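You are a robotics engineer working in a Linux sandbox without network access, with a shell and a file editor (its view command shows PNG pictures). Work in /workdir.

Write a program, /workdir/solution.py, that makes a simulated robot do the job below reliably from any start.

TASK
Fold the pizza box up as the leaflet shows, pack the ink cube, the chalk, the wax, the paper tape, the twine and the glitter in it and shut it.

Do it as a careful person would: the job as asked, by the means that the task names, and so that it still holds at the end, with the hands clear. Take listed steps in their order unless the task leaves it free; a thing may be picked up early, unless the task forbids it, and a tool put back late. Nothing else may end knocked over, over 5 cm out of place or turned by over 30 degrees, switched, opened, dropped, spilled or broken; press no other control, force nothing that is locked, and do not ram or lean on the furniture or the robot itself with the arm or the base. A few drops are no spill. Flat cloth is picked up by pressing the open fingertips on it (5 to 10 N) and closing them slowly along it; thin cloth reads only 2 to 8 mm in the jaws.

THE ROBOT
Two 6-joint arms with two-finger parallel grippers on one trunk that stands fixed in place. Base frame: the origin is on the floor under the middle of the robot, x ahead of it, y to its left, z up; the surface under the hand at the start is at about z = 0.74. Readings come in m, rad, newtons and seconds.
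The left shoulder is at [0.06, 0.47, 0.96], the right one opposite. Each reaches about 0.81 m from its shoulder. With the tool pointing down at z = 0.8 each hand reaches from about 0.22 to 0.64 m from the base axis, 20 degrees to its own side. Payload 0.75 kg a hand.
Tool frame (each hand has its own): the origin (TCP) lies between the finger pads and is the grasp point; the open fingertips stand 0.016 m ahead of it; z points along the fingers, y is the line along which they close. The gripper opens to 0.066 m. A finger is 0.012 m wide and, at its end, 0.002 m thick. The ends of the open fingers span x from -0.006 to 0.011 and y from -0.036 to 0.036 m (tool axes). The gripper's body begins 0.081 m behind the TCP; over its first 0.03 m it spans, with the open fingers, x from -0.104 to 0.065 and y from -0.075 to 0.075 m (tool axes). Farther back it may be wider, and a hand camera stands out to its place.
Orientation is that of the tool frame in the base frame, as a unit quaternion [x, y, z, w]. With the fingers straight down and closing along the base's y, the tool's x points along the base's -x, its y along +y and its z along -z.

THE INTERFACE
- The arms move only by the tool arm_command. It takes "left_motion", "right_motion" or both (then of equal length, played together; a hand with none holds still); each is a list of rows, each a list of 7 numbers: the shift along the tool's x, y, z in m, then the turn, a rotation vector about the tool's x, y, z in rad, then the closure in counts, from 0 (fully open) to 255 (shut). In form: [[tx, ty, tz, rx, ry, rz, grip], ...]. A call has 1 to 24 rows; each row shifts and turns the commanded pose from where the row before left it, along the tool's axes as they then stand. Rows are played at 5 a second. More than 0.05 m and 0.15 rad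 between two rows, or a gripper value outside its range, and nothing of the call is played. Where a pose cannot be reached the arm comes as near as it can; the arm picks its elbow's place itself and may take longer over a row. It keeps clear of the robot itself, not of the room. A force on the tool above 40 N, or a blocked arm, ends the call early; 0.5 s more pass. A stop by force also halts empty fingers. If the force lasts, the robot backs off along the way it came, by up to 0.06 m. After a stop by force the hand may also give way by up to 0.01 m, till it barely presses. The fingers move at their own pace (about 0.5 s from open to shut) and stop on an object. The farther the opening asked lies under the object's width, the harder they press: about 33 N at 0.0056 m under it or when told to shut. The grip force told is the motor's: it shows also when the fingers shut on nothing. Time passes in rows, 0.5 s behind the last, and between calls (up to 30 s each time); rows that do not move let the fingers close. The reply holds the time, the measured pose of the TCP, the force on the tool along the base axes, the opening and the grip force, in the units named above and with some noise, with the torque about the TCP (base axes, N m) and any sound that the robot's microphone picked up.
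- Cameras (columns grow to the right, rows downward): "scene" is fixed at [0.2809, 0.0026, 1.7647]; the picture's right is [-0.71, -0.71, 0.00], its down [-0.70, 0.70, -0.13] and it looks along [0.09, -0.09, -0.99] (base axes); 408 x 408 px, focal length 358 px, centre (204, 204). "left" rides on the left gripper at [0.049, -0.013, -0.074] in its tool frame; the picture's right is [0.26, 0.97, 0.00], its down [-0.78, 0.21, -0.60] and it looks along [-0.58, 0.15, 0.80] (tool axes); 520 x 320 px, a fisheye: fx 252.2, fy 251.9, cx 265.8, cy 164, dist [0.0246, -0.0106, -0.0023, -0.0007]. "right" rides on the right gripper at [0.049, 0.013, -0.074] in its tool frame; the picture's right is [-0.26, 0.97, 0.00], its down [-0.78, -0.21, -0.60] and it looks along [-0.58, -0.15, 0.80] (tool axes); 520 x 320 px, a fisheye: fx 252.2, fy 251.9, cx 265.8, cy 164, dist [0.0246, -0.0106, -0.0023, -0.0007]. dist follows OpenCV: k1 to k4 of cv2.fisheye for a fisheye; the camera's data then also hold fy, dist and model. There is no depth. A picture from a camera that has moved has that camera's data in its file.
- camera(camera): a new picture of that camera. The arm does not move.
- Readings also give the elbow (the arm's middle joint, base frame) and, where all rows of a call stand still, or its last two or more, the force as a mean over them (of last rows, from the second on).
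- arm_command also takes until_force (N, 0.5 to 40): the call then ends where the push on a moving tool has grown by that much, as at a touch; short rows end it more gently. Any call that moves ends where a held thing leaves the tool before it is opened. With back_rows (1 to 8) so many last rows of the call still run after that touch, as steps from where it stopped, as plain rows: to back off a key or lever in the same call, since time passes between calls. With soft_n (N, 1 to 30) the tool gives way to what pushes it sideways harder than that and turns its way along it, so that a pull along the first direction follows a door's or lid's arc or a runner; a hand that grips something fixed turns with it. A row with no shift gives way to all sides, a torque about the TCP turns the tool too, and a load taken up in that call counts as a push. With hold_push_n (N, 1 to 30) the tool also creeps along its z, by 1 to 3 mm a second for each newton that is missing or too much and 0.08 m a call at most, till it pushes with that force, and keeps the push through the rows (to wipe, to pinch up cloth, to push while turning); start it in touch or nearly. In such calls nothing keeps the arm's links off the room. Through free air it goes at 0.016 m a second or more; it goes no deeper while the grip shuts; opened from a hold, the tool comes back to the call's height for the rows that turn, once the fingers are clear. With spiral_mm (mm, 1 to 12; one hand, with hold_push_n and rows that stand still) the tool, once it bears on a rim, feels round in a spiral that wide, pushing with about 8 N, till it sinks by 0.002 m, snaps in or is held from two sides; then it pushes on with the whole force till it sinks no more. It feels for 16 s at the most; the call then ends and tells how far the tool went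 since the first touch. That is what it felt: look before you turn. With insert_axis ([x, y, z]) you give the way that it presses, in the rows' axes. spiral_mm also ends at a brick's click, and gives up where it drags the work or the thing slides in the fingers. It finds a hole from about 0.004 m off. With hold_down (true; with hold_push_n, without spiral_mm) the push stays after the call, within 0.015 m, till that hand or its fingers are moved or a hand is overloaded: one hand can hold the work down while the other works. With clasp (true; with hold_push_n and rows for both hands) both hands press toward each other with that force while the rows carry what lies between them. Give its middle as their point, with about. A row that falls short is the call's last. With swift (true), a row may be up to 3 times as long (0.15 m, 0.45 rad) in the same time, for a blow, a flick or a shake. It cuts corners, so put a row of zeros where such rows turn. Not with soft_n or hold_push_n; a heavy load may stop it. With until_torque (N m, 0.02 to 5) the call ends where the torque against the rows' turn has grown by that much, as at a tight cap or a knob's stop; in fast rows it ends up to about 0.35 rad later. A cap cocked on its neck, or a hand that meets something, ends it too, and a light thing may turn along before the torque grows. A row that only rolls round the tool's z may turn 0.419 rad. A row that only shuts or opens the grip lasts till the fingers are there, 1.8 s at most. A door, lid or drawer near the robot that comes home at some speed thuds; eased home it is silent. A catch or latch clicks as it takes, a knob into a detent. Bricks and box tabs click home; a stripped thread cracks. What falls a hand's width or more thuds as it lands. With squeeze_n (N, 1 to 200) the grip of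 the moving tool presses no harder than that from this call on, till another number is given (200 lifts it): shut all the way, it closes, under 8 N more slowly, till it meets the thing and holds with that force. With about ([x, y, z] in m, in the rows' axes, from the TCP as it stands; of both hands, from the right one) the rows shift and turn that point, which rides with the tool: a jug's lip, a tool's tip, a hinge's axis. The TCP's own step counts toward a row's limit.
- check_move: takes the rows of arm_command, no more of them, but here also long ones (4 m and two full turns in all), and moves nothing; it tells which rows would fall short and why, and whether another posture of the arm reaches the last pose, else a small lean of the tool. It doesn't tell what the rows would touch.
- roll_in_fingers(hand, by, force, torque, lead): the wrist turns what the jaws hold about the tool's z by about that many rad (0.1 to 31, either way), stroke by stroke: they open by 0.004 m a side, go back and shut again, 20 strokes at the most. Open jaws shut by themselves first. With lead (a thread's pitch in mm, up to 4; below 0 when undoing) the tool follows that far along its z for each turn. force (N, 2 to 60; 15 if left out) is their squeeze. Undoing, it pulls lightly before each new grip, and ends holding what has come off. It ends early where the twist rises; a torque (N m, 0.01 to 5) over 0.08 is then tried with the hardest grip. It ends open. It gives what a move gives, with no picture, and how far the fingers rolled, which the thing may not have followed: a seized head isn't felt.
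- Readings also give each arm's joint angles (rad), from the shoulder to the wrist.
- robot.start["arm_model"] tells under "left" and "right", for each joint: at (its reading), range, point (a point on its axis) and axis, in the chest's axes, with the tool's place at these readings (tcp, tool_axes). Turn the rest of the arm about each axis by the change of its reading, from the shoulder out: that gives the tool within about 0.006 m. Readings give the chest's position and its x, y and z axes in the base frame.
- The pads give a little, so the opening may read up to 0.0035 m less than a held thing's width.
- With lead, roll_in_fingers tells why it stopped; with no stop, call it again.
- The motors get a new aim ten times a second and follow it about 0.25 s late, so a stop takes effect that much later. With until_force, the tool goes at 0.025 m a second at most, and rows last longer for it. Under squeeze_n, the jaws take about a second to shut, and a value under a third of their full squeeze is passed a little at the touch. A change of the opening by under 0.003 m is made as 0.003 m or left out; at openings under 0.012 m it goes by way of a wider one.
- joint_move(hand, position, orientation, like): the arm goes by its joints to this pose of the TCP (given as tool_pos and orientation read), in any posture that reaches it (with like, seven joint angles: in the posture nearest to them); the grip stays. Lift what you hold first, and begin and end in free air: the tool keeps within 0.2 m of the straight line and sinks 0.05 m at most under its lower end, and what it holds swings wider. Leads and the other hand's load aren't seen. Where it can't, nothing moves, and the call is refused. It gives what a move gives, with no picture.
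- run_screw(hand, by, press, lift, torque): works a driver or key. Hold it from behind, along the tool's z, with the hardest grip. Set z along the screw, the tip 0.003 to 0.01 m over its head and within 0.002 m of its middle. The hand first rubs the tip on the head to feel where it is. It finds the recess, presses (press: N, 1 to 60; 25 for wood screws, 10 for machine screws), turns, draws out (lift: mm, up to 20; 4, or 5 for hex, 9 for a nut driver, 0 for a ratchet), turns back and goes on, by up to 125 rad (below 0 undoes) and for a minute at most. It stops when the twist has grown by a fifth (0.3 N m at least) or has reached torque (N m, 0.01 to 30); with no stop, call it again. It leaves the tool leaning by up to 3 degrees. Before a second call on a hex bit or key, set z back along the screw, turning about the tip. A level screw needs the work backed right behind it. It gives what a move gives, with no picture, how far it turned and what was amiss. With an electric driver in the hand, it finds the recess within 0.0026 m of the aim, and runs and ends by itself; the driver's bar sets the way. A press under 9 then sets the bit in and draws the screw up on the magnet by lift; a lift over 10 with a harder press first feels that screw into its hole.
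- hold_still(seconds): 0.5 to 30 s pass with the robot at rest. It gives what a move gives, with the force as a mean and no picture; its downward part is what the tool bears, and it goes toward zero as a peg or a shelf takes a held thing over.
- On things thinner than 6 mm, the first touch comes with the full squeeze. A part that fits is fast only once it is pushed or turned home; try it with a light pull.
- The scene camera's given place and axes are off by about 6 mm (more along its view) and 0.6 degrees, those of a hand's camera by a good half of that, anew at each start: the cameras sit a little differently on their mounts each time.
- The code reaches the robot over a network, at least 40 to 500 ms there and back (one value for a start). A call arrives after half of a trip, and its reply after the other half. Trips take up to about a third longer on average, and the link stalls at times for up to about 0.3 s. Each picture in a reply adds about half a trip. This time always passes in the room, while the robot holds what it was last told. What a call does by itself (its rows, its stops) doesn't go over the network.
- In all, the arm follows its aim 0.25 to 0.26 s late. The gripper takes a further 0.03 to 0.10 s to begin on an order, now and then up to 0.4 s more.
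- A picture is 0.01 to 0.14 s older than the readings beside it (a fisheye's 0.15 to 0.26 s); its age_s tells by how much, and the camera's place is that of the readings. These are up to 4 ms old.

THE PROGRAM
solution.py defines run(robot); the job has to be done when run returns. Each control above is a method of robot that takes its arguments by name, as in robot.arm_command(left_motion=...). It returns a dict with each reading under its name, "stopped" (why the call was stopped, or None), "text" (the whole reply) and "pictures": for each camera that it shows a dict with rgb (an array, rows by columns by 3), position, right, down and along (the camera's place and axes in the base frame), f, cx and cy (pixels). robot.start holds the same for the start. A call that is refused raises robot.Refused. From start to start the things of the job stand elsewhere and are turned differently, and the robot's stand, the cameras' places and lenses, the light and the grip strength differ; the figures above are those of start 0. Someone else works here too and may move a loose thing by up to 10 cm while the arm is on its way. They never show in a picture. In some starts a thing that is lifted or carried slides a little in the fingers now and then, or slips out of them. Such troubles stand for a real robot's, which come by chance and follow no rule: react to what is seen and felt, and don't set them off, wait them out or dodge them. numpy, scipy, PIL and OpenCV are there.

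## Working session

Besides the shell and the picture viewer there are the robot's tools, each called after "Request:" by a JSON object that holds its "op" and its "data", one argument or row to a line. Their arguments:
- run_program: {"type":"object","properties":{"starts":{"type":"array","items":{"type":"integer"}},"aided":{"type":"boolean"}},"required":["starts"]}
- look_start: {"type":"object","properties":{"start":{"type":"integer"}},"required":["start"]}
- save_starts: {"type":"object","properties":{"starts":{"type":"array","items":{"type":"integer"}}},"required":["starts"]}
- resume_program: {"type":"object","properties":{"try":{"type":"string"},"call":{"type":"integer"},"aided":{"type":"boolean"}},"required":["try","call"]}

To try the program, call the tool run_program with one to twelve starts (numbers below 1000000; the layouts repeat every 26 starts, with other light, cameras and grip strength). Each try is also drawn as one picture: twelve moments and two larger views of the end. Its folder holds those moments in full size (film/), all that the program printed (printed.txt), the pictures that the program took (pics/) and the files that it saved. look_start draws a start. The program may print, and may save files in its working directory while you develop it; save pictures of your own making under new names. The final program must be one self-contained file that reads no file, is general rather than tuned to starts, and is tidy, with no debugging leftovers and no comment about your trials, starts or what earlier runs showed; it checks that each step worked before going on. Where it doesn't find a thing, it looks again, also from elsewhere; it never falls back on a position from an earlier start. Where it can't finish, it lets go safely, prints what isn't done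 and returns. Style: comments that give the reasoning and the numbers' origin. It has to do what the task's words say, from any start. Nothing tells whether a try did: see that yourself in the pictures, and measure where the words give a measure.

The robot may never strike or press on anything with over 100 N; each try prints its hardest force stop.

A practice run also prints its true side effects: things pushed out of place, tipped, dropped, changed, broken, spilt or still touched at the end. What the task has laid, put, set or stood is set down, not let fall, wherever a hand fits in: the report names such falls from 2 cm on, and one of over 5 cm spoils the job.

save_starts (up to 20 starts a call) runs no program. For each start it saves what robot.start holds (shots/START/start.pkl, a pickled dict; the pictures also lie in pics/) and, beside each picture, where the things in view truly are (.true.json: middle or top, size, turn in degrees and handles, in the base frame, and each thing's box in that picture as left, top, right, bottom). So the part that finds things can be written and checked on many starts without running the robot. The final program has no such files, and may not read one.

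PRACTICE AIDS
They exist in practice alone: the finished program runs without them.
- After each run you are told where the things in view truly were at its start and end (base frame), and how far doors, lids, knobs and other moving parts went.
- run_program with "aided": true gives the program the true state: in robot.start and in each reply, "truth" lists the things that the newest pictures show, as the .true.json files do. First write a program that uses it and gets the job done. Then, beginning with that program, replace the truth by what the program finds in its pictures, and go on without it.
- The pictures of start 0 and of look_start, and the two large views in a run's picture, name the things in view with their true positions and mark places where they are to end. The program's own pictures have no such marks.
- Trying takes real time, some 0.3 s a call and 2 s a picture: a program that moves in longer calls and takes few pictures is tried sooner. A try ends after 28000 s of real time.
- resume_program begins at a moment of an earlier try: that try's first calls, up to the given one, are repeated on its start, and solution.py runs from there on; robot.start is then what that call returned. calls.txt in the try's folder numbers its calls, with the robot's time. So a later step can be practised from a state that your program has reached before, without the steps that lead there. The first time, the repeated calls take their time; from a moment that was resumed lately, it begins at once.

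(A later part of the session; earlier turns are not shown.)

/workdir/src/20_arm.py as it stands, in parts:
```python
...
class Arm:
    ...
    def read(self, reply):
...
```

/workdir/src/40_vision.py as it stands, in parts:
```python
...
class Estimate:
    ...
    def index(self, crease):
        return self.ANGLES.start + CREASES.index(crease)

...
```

Request:
{"op": "run_program", "data": {
  "starts": [0],
  "aided": true
}}

```text
start 0: the program crashed; ended at 70 s after 44 calls; force stops 0; side effects: none; picture: runs/009_start0/film.png
truly, at the start (base frame, m): pizza box middle [0.36, -0.014, 0.741], turned -94.0 degrees; ink cube middle [0.562, 0.249, 0.757], turned 103.0 degrees; pizza box inside top [0.361, -0.014, 0.743], turned -94.0 degrees; chalk middle [0.491, 0.226, 0.757], turned 108.0 degrees; wax middle [0.42, 0.203, 0.757], turned 113.0 degrees; paper tape middle [0.436, -0.245, 0.757], turned 116.0 degrees; twine middle [0.372, -0.283, 0.757], turned 121.0 degrees; glitter middle [0.307, -0.321, 0.757], turned 126.0 degrees; pizza box right side middle [0.353, -0.12, 0.741], turned to 0.0 degrees (shut 90.0, open 0.0); pizza box right back ear middle [0.441, -0.125, 0.741], turned to 0.0 degrees (shut 90.0, open 0.0); second narrow board middle [0.372, -0.283, 0.744], turned 121.0 degrees; pizza box right front ear middle [0.263, -0.114, 0.741], turned to 0.0 degrees (shut 90.0, open 0.0); pizza box right lid wing middle [0.528, -0.121, 0.741], turned to 0.0 degrees (shut 90.0, open 0.0); pizza box back wall middle [0.448, -0.02, 0.741], turned to -0.0 degrees (shut 90.0, open 0.0); pizza box left side middle [0.366, 0.092, 0.741], turned to 0.0 degrees (shut 90.0, open 0.0); pizza box left front ear middle [0.277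, 0.097, 0.741], turned to 0.0 degrees (shut 90.0, open 0.0)
truly, at the end (base frame, m): pizza box middle [0.36, -0.014, 0.741], turned -94.0 degrees; ink cube middle [0.562, 0.249, 0.757], turned 103.0 degrees; pizza box inside top [0.361, -0.014, 0.743], turned -94.0 degrees; chalk middle [0.491, 0.226, 0.757], turned 108.0 degrees; wax middle [0.42, 0.203, 0.757], turned 113.0 degrees; paper tape middle [0.436, -0.245, 0.757], turned 116.0 degrees; twine middle [0.372, -0.283, 0.757], turned 121.0 degrees; glitter middle [0.307, -0.321, 0.757], turned 126.0 degrees; second narrow board middle [0.372, -0.283, 0.744], turned 121.0 degrees; pizza box right side middle [0.353, -0.12, 0.741], turned to 0.0 degrees (shut 90.0, open 0.0); pizza box right front ear middle [0.263, -0.114, 0.741], turned to 0.0 degrees (shut 90.0, open 0.0); first narrow board middle [0.491, 0.226, 0.744], turned 108.0 degrees; pizza box left front ear middle [0.277, 0.097, 0.741], turned to 0.0 degrees (shut 90.0, open 0.0); pizza box right back ear middle [0.441, -0.125, 0.741], turned to 0.0 degrees (shut 90.0, open 0.0); pizza box left side middle [0.366, 0.092, 0.741], turned to 0.0 degrees (shut 90.0, open 0.0); pizza box left back ear middle [0.454, 0.086, 0.741], turned to 0.0 degrees (shut 90.0, open 0.0)
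truly, parts that move: pizza box right side turns from 90 (shut) to 0 (open) degrees: 0 at the start, 0 to 0 on the way, 0 at the end; pizza box right back ear turns from 90 (shut) to 0 (open) degrees: 0 at the start, 0 to 0 on the way, 0 at the end; pizza box right front ear turns from 90 (shut) to 0 (open) degrees: 0 at the start, 0 to 0 on the way, 0 at the end; pizza box right lid wing turns from 90 (shut) to 0 (open) degrees: 0 at the start, 0 to 0 on the way, 0 at the end; pizza box back wall turns from 90 (shut) to 0 (open) degrees: -0 at the start, -0 to -0 on the way, -0 at the end; pizza box left side turns from 90 (shut) to 0 (open) degrees: 0 at the start, 0 to 0 on the way, 0 at the end; pizza box left front ear turns from 90 (shut) to 0 (open) degrees: 0 at the start, 0 to 0 on the way, 0 at the end; pizza box front wall turns from 90 (shut) to 0 (open) degrees: -0 at the start, -0 to -0 on the way, -0 at the end
   !! call 18 left_mean force : [6.17, -11.32, -4.65]
   !! call 18 right_mean force : [2.42, 1.25, -0.24]
   !! call 39 left_mean force : [1.79, -1.7, -1.64]
   !! call 39 right_mean force : [5.78, 9.7, -4.43]
1.0 [356.7 -16.2 742.1] -3.653879052284557
Traceback (most recent call last):
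  File "solution.py", line 723, in run
    save_state("cal", robot, (H, E))
    ~~~~~~~~~~^^^^^^^^^^^^^^^^^^^^^^
  File "solution.py", line 688, in save_state
    pickle.dump((robot.n, obj), open(name + ".pkl", "wb"))
    ~~~~~~~~~~~^^^^^^^^^^^^^^^^^^^^^^^^^^^^^^^^^^^^^^^^^^^
_pickle.PicklingError: Can't pickle <class '<run_path>.Hands'>: import of module '<run_path>' failed
```

```bash
cd /workdir && ls . src ex runs && cat mk.sh && cat src/10_geom.py src/20_arm.py
```

```text
.:
__pycache__
an1.py
an2.py
an3.py
an4.py
boxm.py
cam0.py
ex
fits.pkl
kin.py
lib0.py
mk.sh
mont.py
pics
runs
shots
solution.py
src
start0
v

ex:
c0.py
e1.py
e2.py

runs:
002_start1
004_start0
005_start0
006_start0
007_start0
007_start1
007_start15
008_start0
009_start0

src:
10_geom.py
20_arm.py
30_box.py
40_vision.py
50_hands.py
dbg.py
#!/bin/bash
# usage: mk.sh experiment.py  -> solution.py
cd /workdir; cat src/[0-9]*.py src/dbg.py "$@" > solution.py; python3 -m py_compile solution.py
import cv2
import numpy as np
from scipy.spatial.transform import Rotation

MM = 0.001
UP = np.array([0.0, 0.0, 1.0])
TABLE_Z = 0.74                       # from the robot's description


# ---------------------------------------------------------------- geometry

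def turn(v):
    """Rotation matrix of a rotation vector."""
    angle = np.sqrt(v[0] * v[0] + v[1] * v[1] + v[2] * v[2])
    if angle < 1e-12:
        return np.eye(3)
    k = cross_matrix(np.asarray(v) / angle)
    return np.eye(3) + np.sin(angle) * k + (1 - np.cos(angle)) * k @ k


def cross_matrix(v):
    return np.array([[0, -v[2], v[1]], [v[2], 0, -v[0]], [-v[1], v[0], 0]])


def turn_of(R):
    return Rotation.from_matrix(R).as_rotvec()


def about_z(degrees):
    return turn(UP * np.radians(degrees))


def unit(v):
    return np.asarray(v, float) / np.linalg.norm(v)


def wrap(degrees, period=360.0):
    return (degrees + period / 2) % period - period / 2


def attitude(heading, lean, back):
    """Tool axes for fingers that lean `lean` degrees from straight down, tips toward the compass direction
    `heading`. Stood upright again, the tool's back (-x, the side away from the camera) would face `back`."""
    axis = np.array([np.sin(np.radians(heading)), -np.cos(np.radians(heading)), 0.0])
    return turn(axis * np.radians(lean)) @ about_z(back) @ np.diag([-1.0, 1.0, -1.0])


# ---------------------------------------------------------------- arms

TIP = np.array([3.5, 0.0, 16.0]) * MM    # middle of the fingertips' edge in the tool frame
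JOINTS = [0, 1, 3, 4, 5, 6]              # the third of the seven readings is a joint that does not exist
# The servo stops short of its aim by its friction and hangs below it by its weight (rad; from steps in free air).
FRICTION = np.array([2.5, 15.0, 7.0, 5.0, 4.0, 4.5]) * 1e-3
SAG = np.array([0.0, 19.0, 8.0, 0.0, 0.0, 0.0]) * 1e-3
OPEN_WIDTH = 0.066


class Failed(Exception):
    """A step could not be done."""


class Chain:
    """Kinematics of one arm, from the model that the robot gives."""

    def __init__(self, model, chest, chest_axes):
        frame = np.array(chest_axes).T
        self.at = np.array(model["at"])[JOINTS]
        self.low, self.high = np.array(model["range"])[JOINTS].T
        self.points = np.array(model["point"])[JOINTS] @ frame.T + chest
        self.axes = np.array([frame @ unit(a) for a in np.array(model["axis"])[JOINTS]])
        self.tcp = frame @ model["tcp"] + chest
        self.tool = frame @ Rotation.from_matrix(np.array(model["tool_axes"]).T).as_matrix()

    def forward(self, q, point=TIP):
        """Place of a point of the tool, the tool's axes, and their Jacobian."""
        R, t = np.eye(3), np.zeros(3)
        points, axes = np.empty((6, 3)), np.empty((6, 3))
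        for i in range(6):
            points[i], axes[i] = R @ self.points[i] + t, R @ self.axes[i]
            R = R @ turn(self.axes[i] * (q[i] - self.at[i]))
            t = points[i] - R @ self.points[i]
        tool = R @ self.tool
        p = R @ self.tcp + t + tool @ point
        return p, tool, np.vstack([np.cross(axes, p - points).T, axes.T])

    def inverse(self, p, R, q, point=TIP):
        """Joint angles for a pose, starting from q, and what is left of the error (m; 1 rad counts as 0.2 m)."""
        weight = np.array([1, 1, 1, 0.2, 0.2, 0.2])
        for _ in range(30):
            at, axes, J = self.forward(q, point)
            error = np.r_[p - at, turn_of(R @ axes.T)] * weight
            if np.linalg.norm(error) < 2e-5:
                break
            J = J * weight[:, None]
            step = J.T @ np.linalg.solve(J @ J.T + 1e-5 * np.eye(6), error)
            q = q + step * min(1.0, 0.5 / np.abs(step).max())
            q[2] = max(q[2], 0.1)                  # keep the elbow bent the same way
        return q, np.linalg.norm(error)

    def posture(self, p, R):
        """Joint angles with the elbow up and the wrist bent down, or None where they come near a limit."""
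        q = np.array([0.8, 0.6, 1.4, 0.0, 0.9, 0.0])
        for _ in range(2):                          # aim the fingers first, so that only the last joint has to roll
            _, axes, _ = self.forward(q)
            tilt = np.cross(axes[:, 2], R[:, 2])
            q, _ = self.inverse(p, turn(tilt) @ axes, q)
        _, axes, J = self.forward(q)
        q[5] += turn_of(R @ axes.T) @ J[3:, 5]
        q, error = self.inverse(p, R, q)
        q[5] = np.radians(wrap(np.degrees(q[5])))
        return q if error < 1e-4 and self.margin(q) > 0 else None

    def margin(self, q):
        """How far (rad) a posture stays from the joint limits, the stretched elbow and the straight wrist."""
        return min((q - self.low).min() - 0.1, (self.high - q).min() - 0.1, q[2] - 0.3, q[4] - 0.15)


class Arm:
    """One arm. Poses are those of the fingertips, as they truly lie."""

    def __init__(self, name, start):
        self.name = name
        self.side = 1 if name == "left" else -1
        self.chain = Chain(start["arm_model"][name], start["chest position"], start["chest axes"])
        self.offset = np.zeros(6)              # true joint angles minus their readings
        self.sag = SAG.copy()
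        self.lead = np.zeros(6)                # how far the command runs ahead to overcome friction
        self.grip = 0
        self.read(start)
        self.command = self.q.copy()           # joint angles of the pose that the robot was last told
        self.goal = self.pose()

    def read(self, reply):
        q = np.array(reply[self.name + "_joint angles"])[JOINTS]
        # The joint readings are rounded to 1 mrad; the position reading is finer.
        at, _, J = self.chain.forward(q, np.zeros(3))
        J = J[:3]
        self.q = q + J.T @ np.linalg.solve(J @ J.T + 0.02 * np.eye(3), reply[self.name + "_tool_pos"] - at)
        self.opening = reply[self.name + "_opening"]
        self.force = np.array(reply[self.name + "_wrist_force"])

    def pose(self):
        return self.chain.forward(self.q + self.offset)[:2]

    def line(self, p, R, step, start=None):
        """Poses along a straight line, turning the way the joints would, so that the wrist never meets its stop."""
        p0, R0 = start or self.goal
        q0 = self.chain.inverse(p0, R0, self.q + self.offset if start is None else self.posture(p0, R0))[0]
        q1 = self.posture(p, R)
        turning = max(np.abs(q1 - q0)[3:].max(), np.linalg.norm(turn_of(R @ R0.T)))
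        count = int(np.ceil(max(np.linalg.norm(p - p0) / step, turning / min(0.11, 6 * step), 1e-6)))
        short = np.linalg.norm(turn_of(R @ R0.T)) < 1.0 and abs(q1[5] - q0[5]) < 2.0
        poses = []
        for s in np.arange(1, count + 1) / count:
            axes = turn(turn_of(R @ R0.T) * s) @ R0 if short else self.chain.forward(q0 + (q1 - q0) * s)[1]
            poses.append((p0 + (p - p0) * s, axes))
        return poses

    def posture(self, p, R):
        q = self.chain.posture(p, R)
        if q is None:
            raise Failed(f"the {self.name} hand cannot reach {np.round(p, 3)}")
        return q

    def commands(self, poses):
        """Joint commands that make the soft joints follow the poses."""
        q, there, out = self.q + self.offset, self.q.copy(), []
        for p, R in poses:
            q = self.chain.inverse(p, R, q)[0]
            wanted = q - self.offset
            moves = np.abs(wanted - there) > 0.001
            self.lead = np.where(moves, FRICTION * np.sign(wanted - there), self.lead)
            there = np.where(moves, wanted, there)
            out.append(wanted - self.sag + self.lead)
        self.goal = poses[-1]
        return out

    def row(self, command):
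        p0, R0, _ = self.chain.forward(self.command, np.zeros(3))
        p1, R1, _ = self.chain.forward(command, np.zeros(3))
        self.command = command
        return [*map(float, R0.T @ (p1 - p0)), *map(float, turn_of(R0.T @ R1)), int(self.grip)]

    def stride(self, q0, q1):
        """The step between two commands as a share of the longest row (0.05 m, 0.15 rad)."""
        p0, R0, _ = self.chain.forward(q0, np.zeros(3))
        p1, R1, _ = self.chain.forward(q1, np.zeros(3))
        return max(np.linalg.norm(p1 - p0) / 0.047, np.linalg.norm(turn_of(R0.T @ R1)) / 0.14)
```

```bash
cd /workdir && cat src/30_box.py src/50_hands.py src/dbg.py ex/c0.py ex/e2.py
```

```text
# ---------------------------------------------------------------- the box

# The blank in its own frame (mm): origin in the middle of the floor panel, x toward the lid, y to the left.
# Measured from pictures of the flat blank. "+" is the left part of a pair, "-" the right one.
CARD = 3 * MM
HALF_X, HALF_Y, WALL = 69.0, 86.5, 39.0


def _both(half):
    return half + _mirror(half)


def _mirror(outline):
    return [(x, -y) for x, y in outline[::-1]]


def _panels():
    """Name: (parent, a point of the crease, its axis, outline)."""
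    panels = {"floor": (None, None, None, _both([(-69, 86.5), (69, 86.5)])),
              "front": ("floor", (-69, 0), (0, 1), _both([(-108, 86), (-69, 86)])),
              "top": ("front", (-108, 0), (0, 1), _both([(-115, 84), (-108, 84)])),
              "inner": ("top", (-115, 0), (0, 1),
                        _both([(-152, 31), (-155, 33), (-155, 63), (-152, 65), (-152, 81), (-115, 84)])),
              "back": ("floor", (69, 0), (0, -1), _both([(69, 86), (108, 86)])),
              "lid": ("back", (108, 0), (0, -1), _both([(108, 82.5), (237, 82.5)])),
              "flap": ("lid", (237, 0), (0, -1), _both([(237, 76), (268, 66)]))}
    for sign, mark, shape in ((1, "+", list), (-1, "-", _mirror)):
        panels["side" + mark] = ("floor", (0, sign * 86.5), (sign, 0),
                                 shape([(-65.5, 86.5), (65.5, 86.5), (65.5, 125.5), (-65.5, 125.5)]))
        panels["front ear" + mark] = ("side" + mark, (-65.5, 0), (0, 1),
                                      shape([(-65.5, 90), (-65.5, 124), (-94, 124), (-116, 114), (-116, 90)]))
        panels["back ear" + mark] = ("side" + mark, (65.5, 0), (0, -1),
                                     shape([(65.5, 90), (112.5, 90), (112.5, 114), (93, 124), (65.5, 124)]))
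        panels["wing" + mark] = ("lid", (0, sign * 82.5), (sign, 0),
                                 shape([(115, 82.5), (230, 82.5), (218, 113.5), (150, 113.5), (131, 102), (120, 92)]))
    return panels


PANELS = _panels()
NAMES = list(PANELS)
CREASES = NAMES[1:]


def panel_frames(angles):
    """Where each panel lies in the box frame (z = 0 in the middle of the floor's card) at these crease angles."""
    frames = {"floor": (np.eye(3), np.zeros(3))}
    for name in CREASES:
        parent, point, axis, _ = PANELS[name]
        r = turn(np.radians(angles[name]) * np.array([*axis, 0.0]))
        c = np.array([*point, 0.0]) * MM
        R, t = frames[parent]
        frames[name] = (R @ r, t + R @ (c - r @ c))
    return frames


def _along_outline(name, step, phase):
    """Points on a panel's outline and the outline's direction there."""
    corners = np.array([(*c, 0.0) for c in PANELS[name][3]])
    points, ways = [], []
    for a, b in zip(corners, np.roll(corners, -1, 0)):
        count = max(1, int(np.linalg.norm(b - a) / step))
        for s in (np.arange(count) + phase) / count:
            points.append((a + (b - a) * s) * MM)
            ways.append(unit(b - a))
    return np.array(points), np.array(ways)


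RINGS = {name: _along_outline(name, 10, 0.0)[0] for name in NAMES}
_rims = [_along_outline(name, 4, 0.5) for name in NAMES]
RIM_POINTS = np.vstack([points for points, _ in _rims])
RIM_WAYS = np.vstack([ways for _, ways in _rims])
RIM_PANEL = np.concatenate([np.full(len(points), i) for i, (points, _) in enumerate(_rims)])


class Box:
    """The box as it is believed to lie: pose of its floor and crease angles in degrees."""

    def __init__(self, origin, axes, angles):
        self.origin, self.axes, self.angles = origin, axes, angles
        frames = panel_frames(angles)
        self.turns = np.array([axes @ frames[name][0] for name in NAMES])
        self.shifts = np.array([axes @ frames[name][1] + origin for name in NAMES])

    def place(self, points, panels):
        """Points of the flat blank, each on its panel, in the base frame."""
        return np.einsum("nij,nj->ni", self.turns[panels], points) + self.shifts[panels]

    def on(self, name, points):
        i = NAMES.index(name)
        return np.asarray(points) @ self.turns[i].T + self.shifts[i]

    def at(self, x, y, z):
        """A point given in mm in the box frame, z counted from the table."""
        return self.origin + self.axes @ np.array([x * MM, y * MM, z * MM - CARD / 2])

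    def local(self, p):
        return ((np.asarray(p) - self.origin) @ self.axes + [0, 0, CARD / 2]) / MM

    @property
    def yaw(self):
        return np.degrees(np.arctan2(self.axes[1, 0], self.axes[0, 0]))


# ---------------------------------------------------------------- moving

class Hands:
    """Both arms and the robot that moves them."""

    def __init__(self, robot):
        self.robot = robot
        self.arms = {name: Arm(name, robot.start) for name in ("left", "right")}
        self.left, self.right = self.arms["left"], self.arms["right"]
        self.heard = ""

    def take(self, reply):
        for arm in self.arms.values():
            arm.read(reply)
        self.reply = reply
        return reply

    def jump(self, arm, p, R):
        """Go to a pose in free air by the robot's own planner. This also sets the command to a known pose."""
        q = arm.posture(p, R)
        command = q - arm.offset - arm.sag
        at, axes, _ = arm.chain.forward(command, np.zeros(3))
        self.take(self.robot.joint_move(hand=arm.name, position=at.tolist(),
                                        orientation=Rotation.from_matrix(axes).as_quat().tolist(),
                                        like=np.insert(command, 2, 0.0).tolist()))
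        arm.command, arm.goal, arm.lead = command, (p, R), np.zeros(6)

    def follow(self, paths, rest=0, **options):
        """Play a list of poses for one or both arms together, one pose a row, then `rest` rows that stand still."""
        commands = {arm: arm.commands(poses) if poses else [arm.command] for arm, poses in paths.items()}
        length = max(len(c) for c in commands.values()) + rest
        rows = {arm: [] for arm in paths}
        for i in range(length):
            aims = {arm: c[min(i, len(c) - 1)] for arm, c in commands.items()}
            parts = int(np.ceil(max(max(arm.stride(arm.command, q) for arm, q in aims.items()), 1e-6)))
            for part in range(parts, 0, -1):
                for arm, q in aims.items():
                    rows[arm].append(arm.row(arm.command + (q - arm.command) / part))
        count = len(next(iter(rows.values())))
        for i in range(0, count, 24):
            motions = {arm.name + "_motion": r[i:i + 24] for arm, r in rows.items()}
            reply = self.take(self.robot.arm_command(**motions, **options))
            if reply["stopped"]:
                break
        return reply

    def move(self, arm, p, R=None, step=0.03, rest=0):
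        return self.follow({arm: arm.line(p, arm.goal[1] if R is None else R, step)}, rest)

    def settle(self, arm, within=0.001, tries=3):
        """In free air: learn what is left of the servo's error and take it out."""
        for _ in range(tries):
            if np.linalg.norm(arm.pose()[0] - arm.goal[0]) < within:
                break
            error = arm.q + arm.offset - arm.chain.inverse(*arm.goal, arm.q + arm.offset)[0]
            pushing = arm.lead * error < 0          # these joints stopped short on their way
            arm.sag += np.clip(error, -0.01, 0.01) * np.where(pushing, 0.8, 0.4)
            self.follow({arm: [arm.goal]})

    def set_grip(self, arm, width, **options):
        arm.grip = int(round(255 * (1 - width / OPEN_WIDTH)))
        return self.follow({arm: []}, **options)

    def picture(self, camera):
        return self.robot.camera(camera=camera)["pictures"][camera]


# ---- development helpers
import pickle
np.set_printoptions(precision=1, suppress=True, linewidth=200)
TN = {"right side": "side-", "left side": "side+", "right back ear": "back ear-", "left back ear": "back ear+",
      "right front ear": "front ear-", "left front ear": "front ear+", "right lid wing": "wing-", "left lid wing": "wing+",
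      "back wall": "back", "front wall": "front", "wall top": "top", "inner wall": "inner", "lid": "lid", "lid flap": "flap"}


def truth_of(reply):
    out = {}
    for t in reply.get("truth") or []:
        n = t["name"]
        if n == "pizza box":
            out["box"] = (*t["centre"], wrap(t["yaw"] + 90), t["tilt"])
        elif n.startswith("pizza box ") and "now" in t:
            out[TN.get(n[10:], n[10:])] = t["now"]
    return out


def draw(view, box, tg=None, sc=2):
    im = cv2.resize(view.picture["rgb"][..., ::-1], None, fx=sc, fy=sc, interpolation=cv2.INTER_CUBIC)
    for n in NAMES:
        uv = view.project(box.on(n, RINGS[n]))
        cv2.polylines(im, [np.round(np.clip((uv + 0.5) * sc - 0.5, -4000, 4000) * 8).astype("i4")], True, (255, 128, 0), 1, cv2.LINE_AA, 3)
    if tg is not None:
        for u in tg:
            cv2.circle(im, tuple(np.round((u + 0.5) * sc - 0.5).astype(int)), 1, (0, 200, 0), -1)
    return im


class Counting:
    def __init__(self, robot):
        self._r, self.n, self.start, self.Refused, self.truth = robot, 0, robot.start, robot.Refused, {}
        self.log = []

    def __getattr__(self, name):
        def call(**kw):
            r = getattr(self._r, name)(**kw)
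            self.n += 1
            self.truth = truth_of(r)
            self.all_truth = r.get("truth")
            if r.get("stopped"):
                print("   !! call", self.n, name, "stopped:", r["stopped"])
            extra = [k for k in r if k not in self.start and k not in ("taken", "truth", "pictures") and "joints allow" not in k]
            for k in extra:
                print("   !! call", self.n, k, ":", r[k])
            return r
        return call


def save_state(name, robot, obj):
    H = obj[0] if isinstance(obj, tuple) else obj.hands
    keep, H.robot = H.robot, None
    pickle.dump((robot.n, obj), open(name + ".pkl", "wb"))
    H.robot = keep
    print("checkpoint", name, "call", robot.n)


def load_state(path, robot):
    class U(pickle.Unpickler):
        def find_class(self, module, name):
            return globals()[name] if module in ("<run_path>", "__main__", "solution") else super().find_class(module, name)
    robot.n, obj = U(open(path, "rb")).load()
    H = obj[0] if isinstance(obj, tuple) else obj.hands
    H.robot = robot
    return obj

def calibrate(robot):
    H = Hands(robot); E = Estimate(H.arms); L, R = H.left, H.right
    tb = truth_of(robot.start)["box"]
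    E.mean[E.POSE] = [tb[0], tb[1], 0.7415, 0, 0, np.radians(tb[3])]
    box = E.box()
    for arm in (L, R): H.jump(arm, np.array([0.3, arm.side * 0.36, 0.93]), attitude(0, 0, 0))
    for arm in (L, R):
        s = arm.side
        for (x, y, z), hd, lean, back in (((20, 80, 130), -s * 60, 25, -s * 60), ((-20, 90, 90), -s * 90, 35, s*0), ((90, 60, 110), -s * 50, 20, -s * 150), ((-60, 30, 70), -s * 60, 15, -s*20)):
            H.move(arm, box.at(x, s * y, z), attitude(hd, lean, back), rest=1)
            H.settle(arm)
            pic = H.picture(arm.name); E.see_fingers(arm.name, pic)
            share = E.see_box(arm.name, pic, (30, 20, 12, 8, 5, 3, 3))
            box = E.box()
        H.move(arm, np.array([0.3, arm.side * 0.3, 0.88]), attitude(0, 0, 0))
    print(E.see_box("scene", H.picture("scene")), box.origin * 1000, box.yaw)
    return H, E

def run(robot):
    robot = Counting(robot)
    H, E = calibrate(robot); L, R = H.left, H.right
    save_state("cal", robot, (H, E))
    box = E.box()
    H.set_grip(L, 0); H.set_grip(R, 0)
    H.move(R, box.at(0, -45, 15), attitude(box.yaw + 90, 35, box.yaw)); H.settle(R)
    H.move(R, box.at(0, -45, 1), step=0.005)
    print("hold", box.local(R.pose()[0]), R.force)
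    H.move(L, box.at(0, 135, 12), attitude(box.yaw - 90, 35, box.yaw)); H.settle(L)
    H.move(L, box.at(0, 133, 0.5), step=0.005)
    save_state("ready", robot, (H, E))
    def st(tag): print(tag, box.local(L.pose()[0]), L.force, robot.truth.get("side+"), robot.truth.get("box"))
    st("down")
    H.move(L, box.at(0, 125.5, 1), step=0.003); st("edge")
    def P(th, r, off): 
        t = np.radians(th); return box.at(0, 86.5 + r * np.cos(t) + off * np.sin(t), 1.5 + r * np.sin(t) - off * np.cos(t))
    for th, r in ((4, 38.5), (8, 38.5), (14, 38), (20, 37), (30, 35), (45, 33), (60, 31)):
        H.move(L, P(th, r, 0), step=0.004); st(th)
    H.picture("left"); H.picture("right")
    for top in (60, 90, 110, 130, 150):
        a = 60
        H.follow({L: [(P(t, 30, 3.5), L.goal[1]) for t in np.arange(max(20, top - 70), top + 1, 10)]}); st(top)
        H.follow({L: [(P(t, 30, 3.5), L.goal[1]) for t in np.arange(top, max(20, top - 70) - 1, -10)]}); st("back")
        robot.hold_still(seconds=5); st("5 s")
    robot.hold_still(seconds=30); st("30 s")
    H.picture("left"); H.picture("right"); H.picture("scene")
```

```bash
cd /workdir && cat src/40_vision.py
```

```text
# ---------------------------------------------------------------- pictures

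class View:
    """A camera's lens, place and axes (columns: right, down, along)."""

    def __init__(self, picture, position=None, axes=None):
        self.picture = picture
        self.shape = picture["rgb"].shape[:2]
        self.position = np.array(picture["position"]) if position is None else position
        self.axes = np.array([picture[k] for k in ("right", "down", "along")]).T if axes is None else axes

    def project(self, points):
        c, d = self.picture, (points - self.position) @ self.axes
        x, y, z = d[..., 0], d[..., 1], d[..., 2]
        if c.get("model") != "fisheye":
            return np.stack([c["cx"] + c["f"] * x / z, c["cy"] + c["f"] * y / z], -1)
        r = np.hypot(x, y) + 1e-12
        t = np.arctan2(r, z)
        t2, k = np.minimum(t * t, 2.5), c["dist"]
        scale = t * (1 + t2 * (k[0] + t2 * (k[1] + t2 * (k[2] + t2 * k[3])))) / r
        return np.stack([c["cx"] + c["f"] * scale * x, c["cy"] + c["fy"] * scale * y], -1)

    def moved(self, x):
        """The view shifted by x[:3] and turned about itself by x[3:] (base axes)."""
        return View(self.picture, self.position + x[:3], turn(x[3:]) @ self.axes)


def sample(image, uv):
    uv = uv.astype(np.float32)
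    if uv.ndim == 2:
        return sample(image, uv[:, None])[:, 0]
    return cv2.remap(image, uv[..., 0], uv[..., 1], cv2.INTER_LINEAR)


class Colours:
    """What the edge finders need of a picture. Pink card has more red and blue than green; table and wood do not."""

    def __init__(self, rgb):
        f = cv2.GaussianBlur(rgb.astype(np.float32), (0, 0), 0.7)
        red, green, blue = f[..., 0], f[..., 1], f[..., 2]
        self.light = f.mean(-1)
        self.chroma = red + blue - 2 * green
        self.pink = np.log((red + 4) * (blue + 4) / (green + 4) ** 2)


def box_mask(view, box):
    mask = np.zeros(view.shape, np.uint8)
    for name in NAMES:
        for z in (-CARD / 2, 0, CARD / 2):
            uv = view.project(box.on(name, RINGS[name] + [0, 0, z]))
            cv2.fillPoly(mask, [np.round(np.clip(uv, -2000, 2000) * 8).astype(np.int32)], 1, shift=3)
    return mask


def silhouette(view, box):
    """Points of the card's rim that show against the background: blank point, panel, pixel, outward normal."""
    mask = box_mask(view, box).astype(np.float32)
    half = np.array([0, 0, CARD / 2])
    upper, lower, ahead = (view.project(box.place(RIM_POINTS + d, RIM_PANEL))
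                           for d in (half, -half, half + RIM_WAYS * MM))
    way = ahead - upper
    way /= np.linalg.norm(way, axis=1)[:, None] + 1e-12
    found = []
    for sign in (1, -1):
        normal = sign * np.c_[way[:, 1], -way[:, 0]]
        top = ((upper - lower) * normal).sum(1) > 0
        uv = np.where(top[:, None], upper, lower)
        keep = ((sample(mask, uv + 2 * normal) < 0.2) & (sample(mask, uv + 3.5 * normal) < 0.2)
                & (sample(mask, uv - 1.5 * normal) > 0.8)
                & (uv > 4).all(1) & (uv < np.array(view.shape[::-1]) - 5).all(1))
        points = RIM_POINTS + np.outer(np.where(top, 1, -1), half)
        found.append((points[keep], RIM_PANEL[keep], uv[keep], normal[keep]))
    return [np.concatenate(part) for part in zip(*found)]


def best_peak(score, slope, steps):
    """Per row, the step of the best-scored peak of the slope, refined by a parabola; and whether there is one."""
    score = score.copy()
    score[:, 1:-1] *= (slope[:, 1:-1] >= slope[:, :-2]) & (slope[:, 1:-1] >= slope[:, 2:])
    score[:, [0, -1]] = 0
    rows, j = np.arange(len(score)), np.clip(score.argmax(1), 1, len(steps) - 2)
    a, b, c = slope[rows, j - 1], slope[rows, j], slope[rows, j + 1]
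    return steps[j] + 0.5 * np.clip(0.5 * (a - c) / (a - 2 * b + c - 1e-6), -1, 1), score[rows, j] > 0


def card_edges(colours, uv, normal, reach):
    """How far along each normal pink gives way to a background that is not a dark part of the robot."""
    steps = np.arange(-reach - 3, reach + 3.01, 0.5)
    line = uv[:, None] + steps[None, :, None] * normal[:, None]
    chroma, light, pink = (sample(m, line) for m in (colours.chroma, colours.light, colours.pink))
    slope = chroma[:, 4:-8] - chroma[:, 8:-4]
    good = ((pink[:, :-12] > 0.3) & (pink[:, 12:] < 0.25) & (slope > 8)
            & (light[:, 12:] > 0.8 * light[:, :-12]) & (light[:, :-12] > 45))
    return best_peak(good * slope / (1 + (steps[6:-6] / reach) ** 2), slope, steps[6:-6])


def _finger_rim():
    """Points and directions on the outline of the open fingers' last 2 cm as their camera sees it (tool frame)."""
    a, b = np.array([8.7, 33, 16]), np.array([-1.7, 33, 16])
    points, ways = [], []
    for p, q, count in ((a + [2.35, 13.9, -20], a, 8), (a, b, 6), (b, b + [-6.95, 1.83, -20], 8)):
        for s in np.linspace(0.18, 0.82, count):
            points += [(p + (q - p) * s) * MM * [1, side, 1] for side in (1, -1)]
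            ways += [unit(q - p) * [side, 1, side] for side in (1, -1)]
    return np.array(points), np.array(ways)


FINGER_POINTS, FINGER_WAYS = _finger_rim()


def finger_edges(colours, view, reach):
    """Where the dark fingers end in a view that is given in the tool frame: pixel, normal, found."""
    uv = view.project(FINGER_POINTS)
    way = view.project(FINGER_POINTS + FINGER_WAYS * MM) - uv
    normal = np.c_[-way[:, 1], way[:, 0]] / np.linalg.norm(way, axis=1)[:, None]
    steps = np.arange(-reach - 2, reach + 2.01, 0.5)
    light = sample(colours.light, uv[:, None] + steps[None, :, None] * normal[:, None])
    slope = light[:, 6:-2] - light[:, 2:-6]
    shift, found = best_peak(slope * (slope > 15) * (light[:, :-8] < 75), slope, steps[4:-4])
    return uv + shift[:, None] * normal, normal, found


def mount(side):
    """Place and axes of a hand's camera in the tool frame, as the robot's description gives them."""
    along = unit([-0.5765, side * 0.1523, 0.8028])
    down = unit(np.cross(along, [side * 0.2554, 0.9668, 0.0]))
    return np.array([48.5, -side * 12.8, -74.0]) * MM, np.array([np.cross(down, along), down, along]).T


# ---------------------------------------------------------------- the estimate

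class Estimate:
    """One Gaussian belief about all that is not known exactly: each arm's joint offsets, each camera's error, the
    pose of the box and its crease angles. Every picture refines all of it by the box's outline."""

    JOINT = {"left": slice(0, 6), "right": slice(6, 12)}
    CAMERA = {"left": slice(12, 18), "right": slice(18, 24), "scene": slice(24, 30)}
    POSE = slice(30, 36)                 # shift, then tilts about the base's x and y, then yaw
    ANGLES = slice(36, 36 + len(CREASES))

    def __init__(self, arms):
        self.arms = arms
        self.mean = np.zeros(self.ANGLES.stop)
        self.mean[self.POSE][2] = TABLE_Z + CARD / 2
        joints = [0.015, 0.015, 0.015, 0.04, 0.04, 0.04]
        hand_camera = [0.0035] * 3 + [0.005] * 3
        self.cov = np.diag(np.array(2 * joints + 2 * hand_camera + [0.008] * 3 + [0.011] * 3
                                    + [0.03, 0.03, 0.001, 0.002, 0.002, 0.1] + [0.005] * len(CREASES)) ** 2)

    def box(self, mean=None):
        mean = self.mean if mean is None else mean
        pose = mean[self.POSE]
        return Box(pose[:3].copy(), turn([pose[3], pose[4], 0]) @ turn(UP * pose[5]),
                   dict(zip(CREASES, np.degrees(mean[self.ANGLES]))))

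    def index(self, crease):
        return self.ANGLES.start + CREASES.index(crease)

    def forget(self, index, value, spread):
        self.mean[index] = value
        self.cov[index, :] = self.cov[:, index] = 0
        self.cov[index, index] = spread ** 2

    def expect(self, crease, degrees, spread):
        self.forget(self.index(crease), np.radians(degrees), np.radians(spread))

    def spread(self, crease):
        return np.degrees(np.sqrt(self.cov[self.index(crease), self.index(crease)]))

    def loosen(self, shift, yaw):
        """The box may have moved by about so much (m, degrees)."""
        for i, spread in ((0, shift), (1, shift), (5, np.radians(yaw))):
            self.cov[self.POSE.start + i, self.POSE.start + i] += spread ** 2

    def view(self, camera, picture, mean=None, q=None):
        """The camera as it truly lay; for a hand's camera q are the joint readings (found from the picture)."""
        mean = self.mean if mean is None else mean
        error = mean[self.CAMERA[camera]]
        if camera == "scene":
            return View(picture).moved(error)
        arm = self.arms[camera]
        q = self.joints_at(camera, picture) if q is None else q
        position, axes = mount(arm.side)
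        p, R, _ = arm.chain.forward(q + mean[self.JOINT[camera]], position + error[:3])
        return View(picture, p, R @ turn(error[3:]) @ axes)

    def joints_at(self, camera, picture):
        arm, given = self.arms[camera], View(picture)
        position, axes = mount(arm.side)
        tool = Rotation.from_matrix(given.axes @ axes.T).as_matrix()
        return arm.chain.inverse(given.position, tool, arm.q, position)[0]

    def see_fingers(self, camera, picture):
        """Refine a hand camera's place on its mount by where it shows the wide open fingers."""
        colours, part = Colours(picture["rgb"]), self.CAMERA[camera]
        position, axes = mount(self.arms[camera].side)
        mean = self.mean.copy()

        def view(error):
            return View(picture, position + error[:3], turn(error[3:]) @ axes)

        for reach in (24, 14, 8, 5, 3):
            target, normal, found = finger_edges(colours, view(mean[part]), reach)

            def residual(error):
                return ((view(error).project(FINGER_POINTS) - target) * normal).sum(1)[found]

            for _ in range(3):
                r = residual(mean[part])
                J = np.zeros((len(r), len(mean)))
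                J[:, part] = np.transpose([residual(mean[part] + 1e-5 * e) - r for e in np.eye(6)]) / 1e-5
                mean, cov = gauss_newton(self.mean, self.cov, mean, r, J, max(0.6, reach / 5))
        if (np.abs(r) < 1).sum() < 26:
            return False
        self.mean, self.cov = mean, cov
        return True

    def see_box(self, camera, picture, reaches=(12, 8, 5, 3, 3)):
        """Fit the belief to the box's outline in a picture. Gives the share of the expected outline that was found."""
        colours, size = Colours(picture["rgb"]), len(self.mean)
        q = None if camera == "scene" else self.joints_at(camera, picture)
        # Six more unknowns hold for this picture alone: play in the joints moves the camera a little.
        play = np.array([0.0005] * 3 + [0.002] * 3) * (0.2 if camera == "scene" else 1.0)
        prior, prior_cov = np.r_[self.mean, np.zeros(6)], np.diag(np.r_[np.zeros(size), play ** 2])
        prior_cov[:size, :size] = self.cov
        mean = prior.copy()
        own = [*range(size)[self.CAMERA[camera]], *range(size, size + 6)]
        if q is not None:
            own += range(size)[self.JOINT[camera]]

        def view(m):
            return self.view(camera, picture, m, q).moved(m[size:])

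        def nudged(i):
            m = mean.copy()
            m[i] += 1e-5
            return m

        for reach in reaches:
            points, panels, uv, normal = silhouette(view(mean), self.box(mean))
            if len(points) < 10:
                return 0.0
            shift, found = card_edges(colours, uv, normal, reach)
            if found.sum() < 10:
                return 0.0
            target = (uv + shift[:, None] * normal)[found]
            points, panels, normal = points[found], panels[found], normal[found]
            for repeat in range(3):
                seen_from, places = view(mean), self.box(mean).place(points, panels)
                r = ((seen_from.project(places) - target) * normal).sum(1)
                if repeat == 0:
                    J = np.zeros((len(r), len(mean)))
                    for i in own:
                        J[:, i] = ((view(nudged(i)).project(places) - target) * normal).sum(1) - r
                    for i in range(self.POSE.start, size):
                        there = self.box(nudged(i)).place(points, panels)
                        J[:, i] = ((seen_from.project(there) - target) * normal).sum(1) - r
                    J /= 1e-5
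                mean, cov = gauss_newton(prior, prior_cov, mean, r, J, max(0.6, reach / 5))
        self.last = (view(mean), self.box(mean), target, r)
        self.mean, self.cov = mean[:size], cov[:size, :size]
        for name, arm in self.arms.items():
            arm.offset = self.mean[self.JOINT[name]].copy()
        return (np.abs(r) < 1.2).sum() / len(found)


def gauss_newton(prior, prior_cov, mean, residual, J, noise):
    """One step toward the best fit. Far residuals count little; neighbours on an edge count as a third each."""
    weight = 1 / (1 + (residual / noise) ** 2) / noise ** 2 / 3
    information = np.linalg.inv(prior_cov)
    cov = np.linalg.inv(information + J.T @ (J * weight[:, None]))
    return mean - cov @ (J.T @ (weight * residual) + information @ (mean - prior)), (cov + cov.T) / 2
```

```bash
cd /workdir && python3 - <<'E'
import re
s=open('src/dbg.py').read()
s=s.replace('''and "joints allow" not in k]''','''and "joints allow" not in k and "mean force" not in k]''')
a=s.index('def save_state')
s=s[:a]+'''def _register():
    import sys, types
    m = types.ModuleType("devsol")
    for k, v in list(globals().items()):
        if isinstance(v, type) and v.__module__ in ("<run_path>", "__main__", "solution", "devsol", __name__):
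            v.__module__ = "devsol"
            setattr(m, k, v)
    sys.modules["devsol"] = m


def save_state(name, robot, obj):
    _register()
    H = obj[0] if isinstance(obj, tuple) else obj.hands
    keep, H.robot = H.robot, None
    pickle.dump((robot.n, obj), open(name + ".pkl", "wb"))
    H.robot = keep
    print("checkpoint", name, "call", robot.n)


def load_state(path, robot):
    _register()
    robot.n, obj = pickle.load(open(path, "rb"))
    H = obj[0] if isinstance(obj, tuple) else obj.hands
    H.robot = robot
    return obj

'''
open('src/dbg.py','w').write(s)
E
./mk.sh ex/c0.py ex/e2.py; ls start0/pics pics | head -20
```

```text
pics:

start0/pics:
000_left.json
000_left.png
000_right.json
000_right.png
000_scene.json
000_scene.png
```

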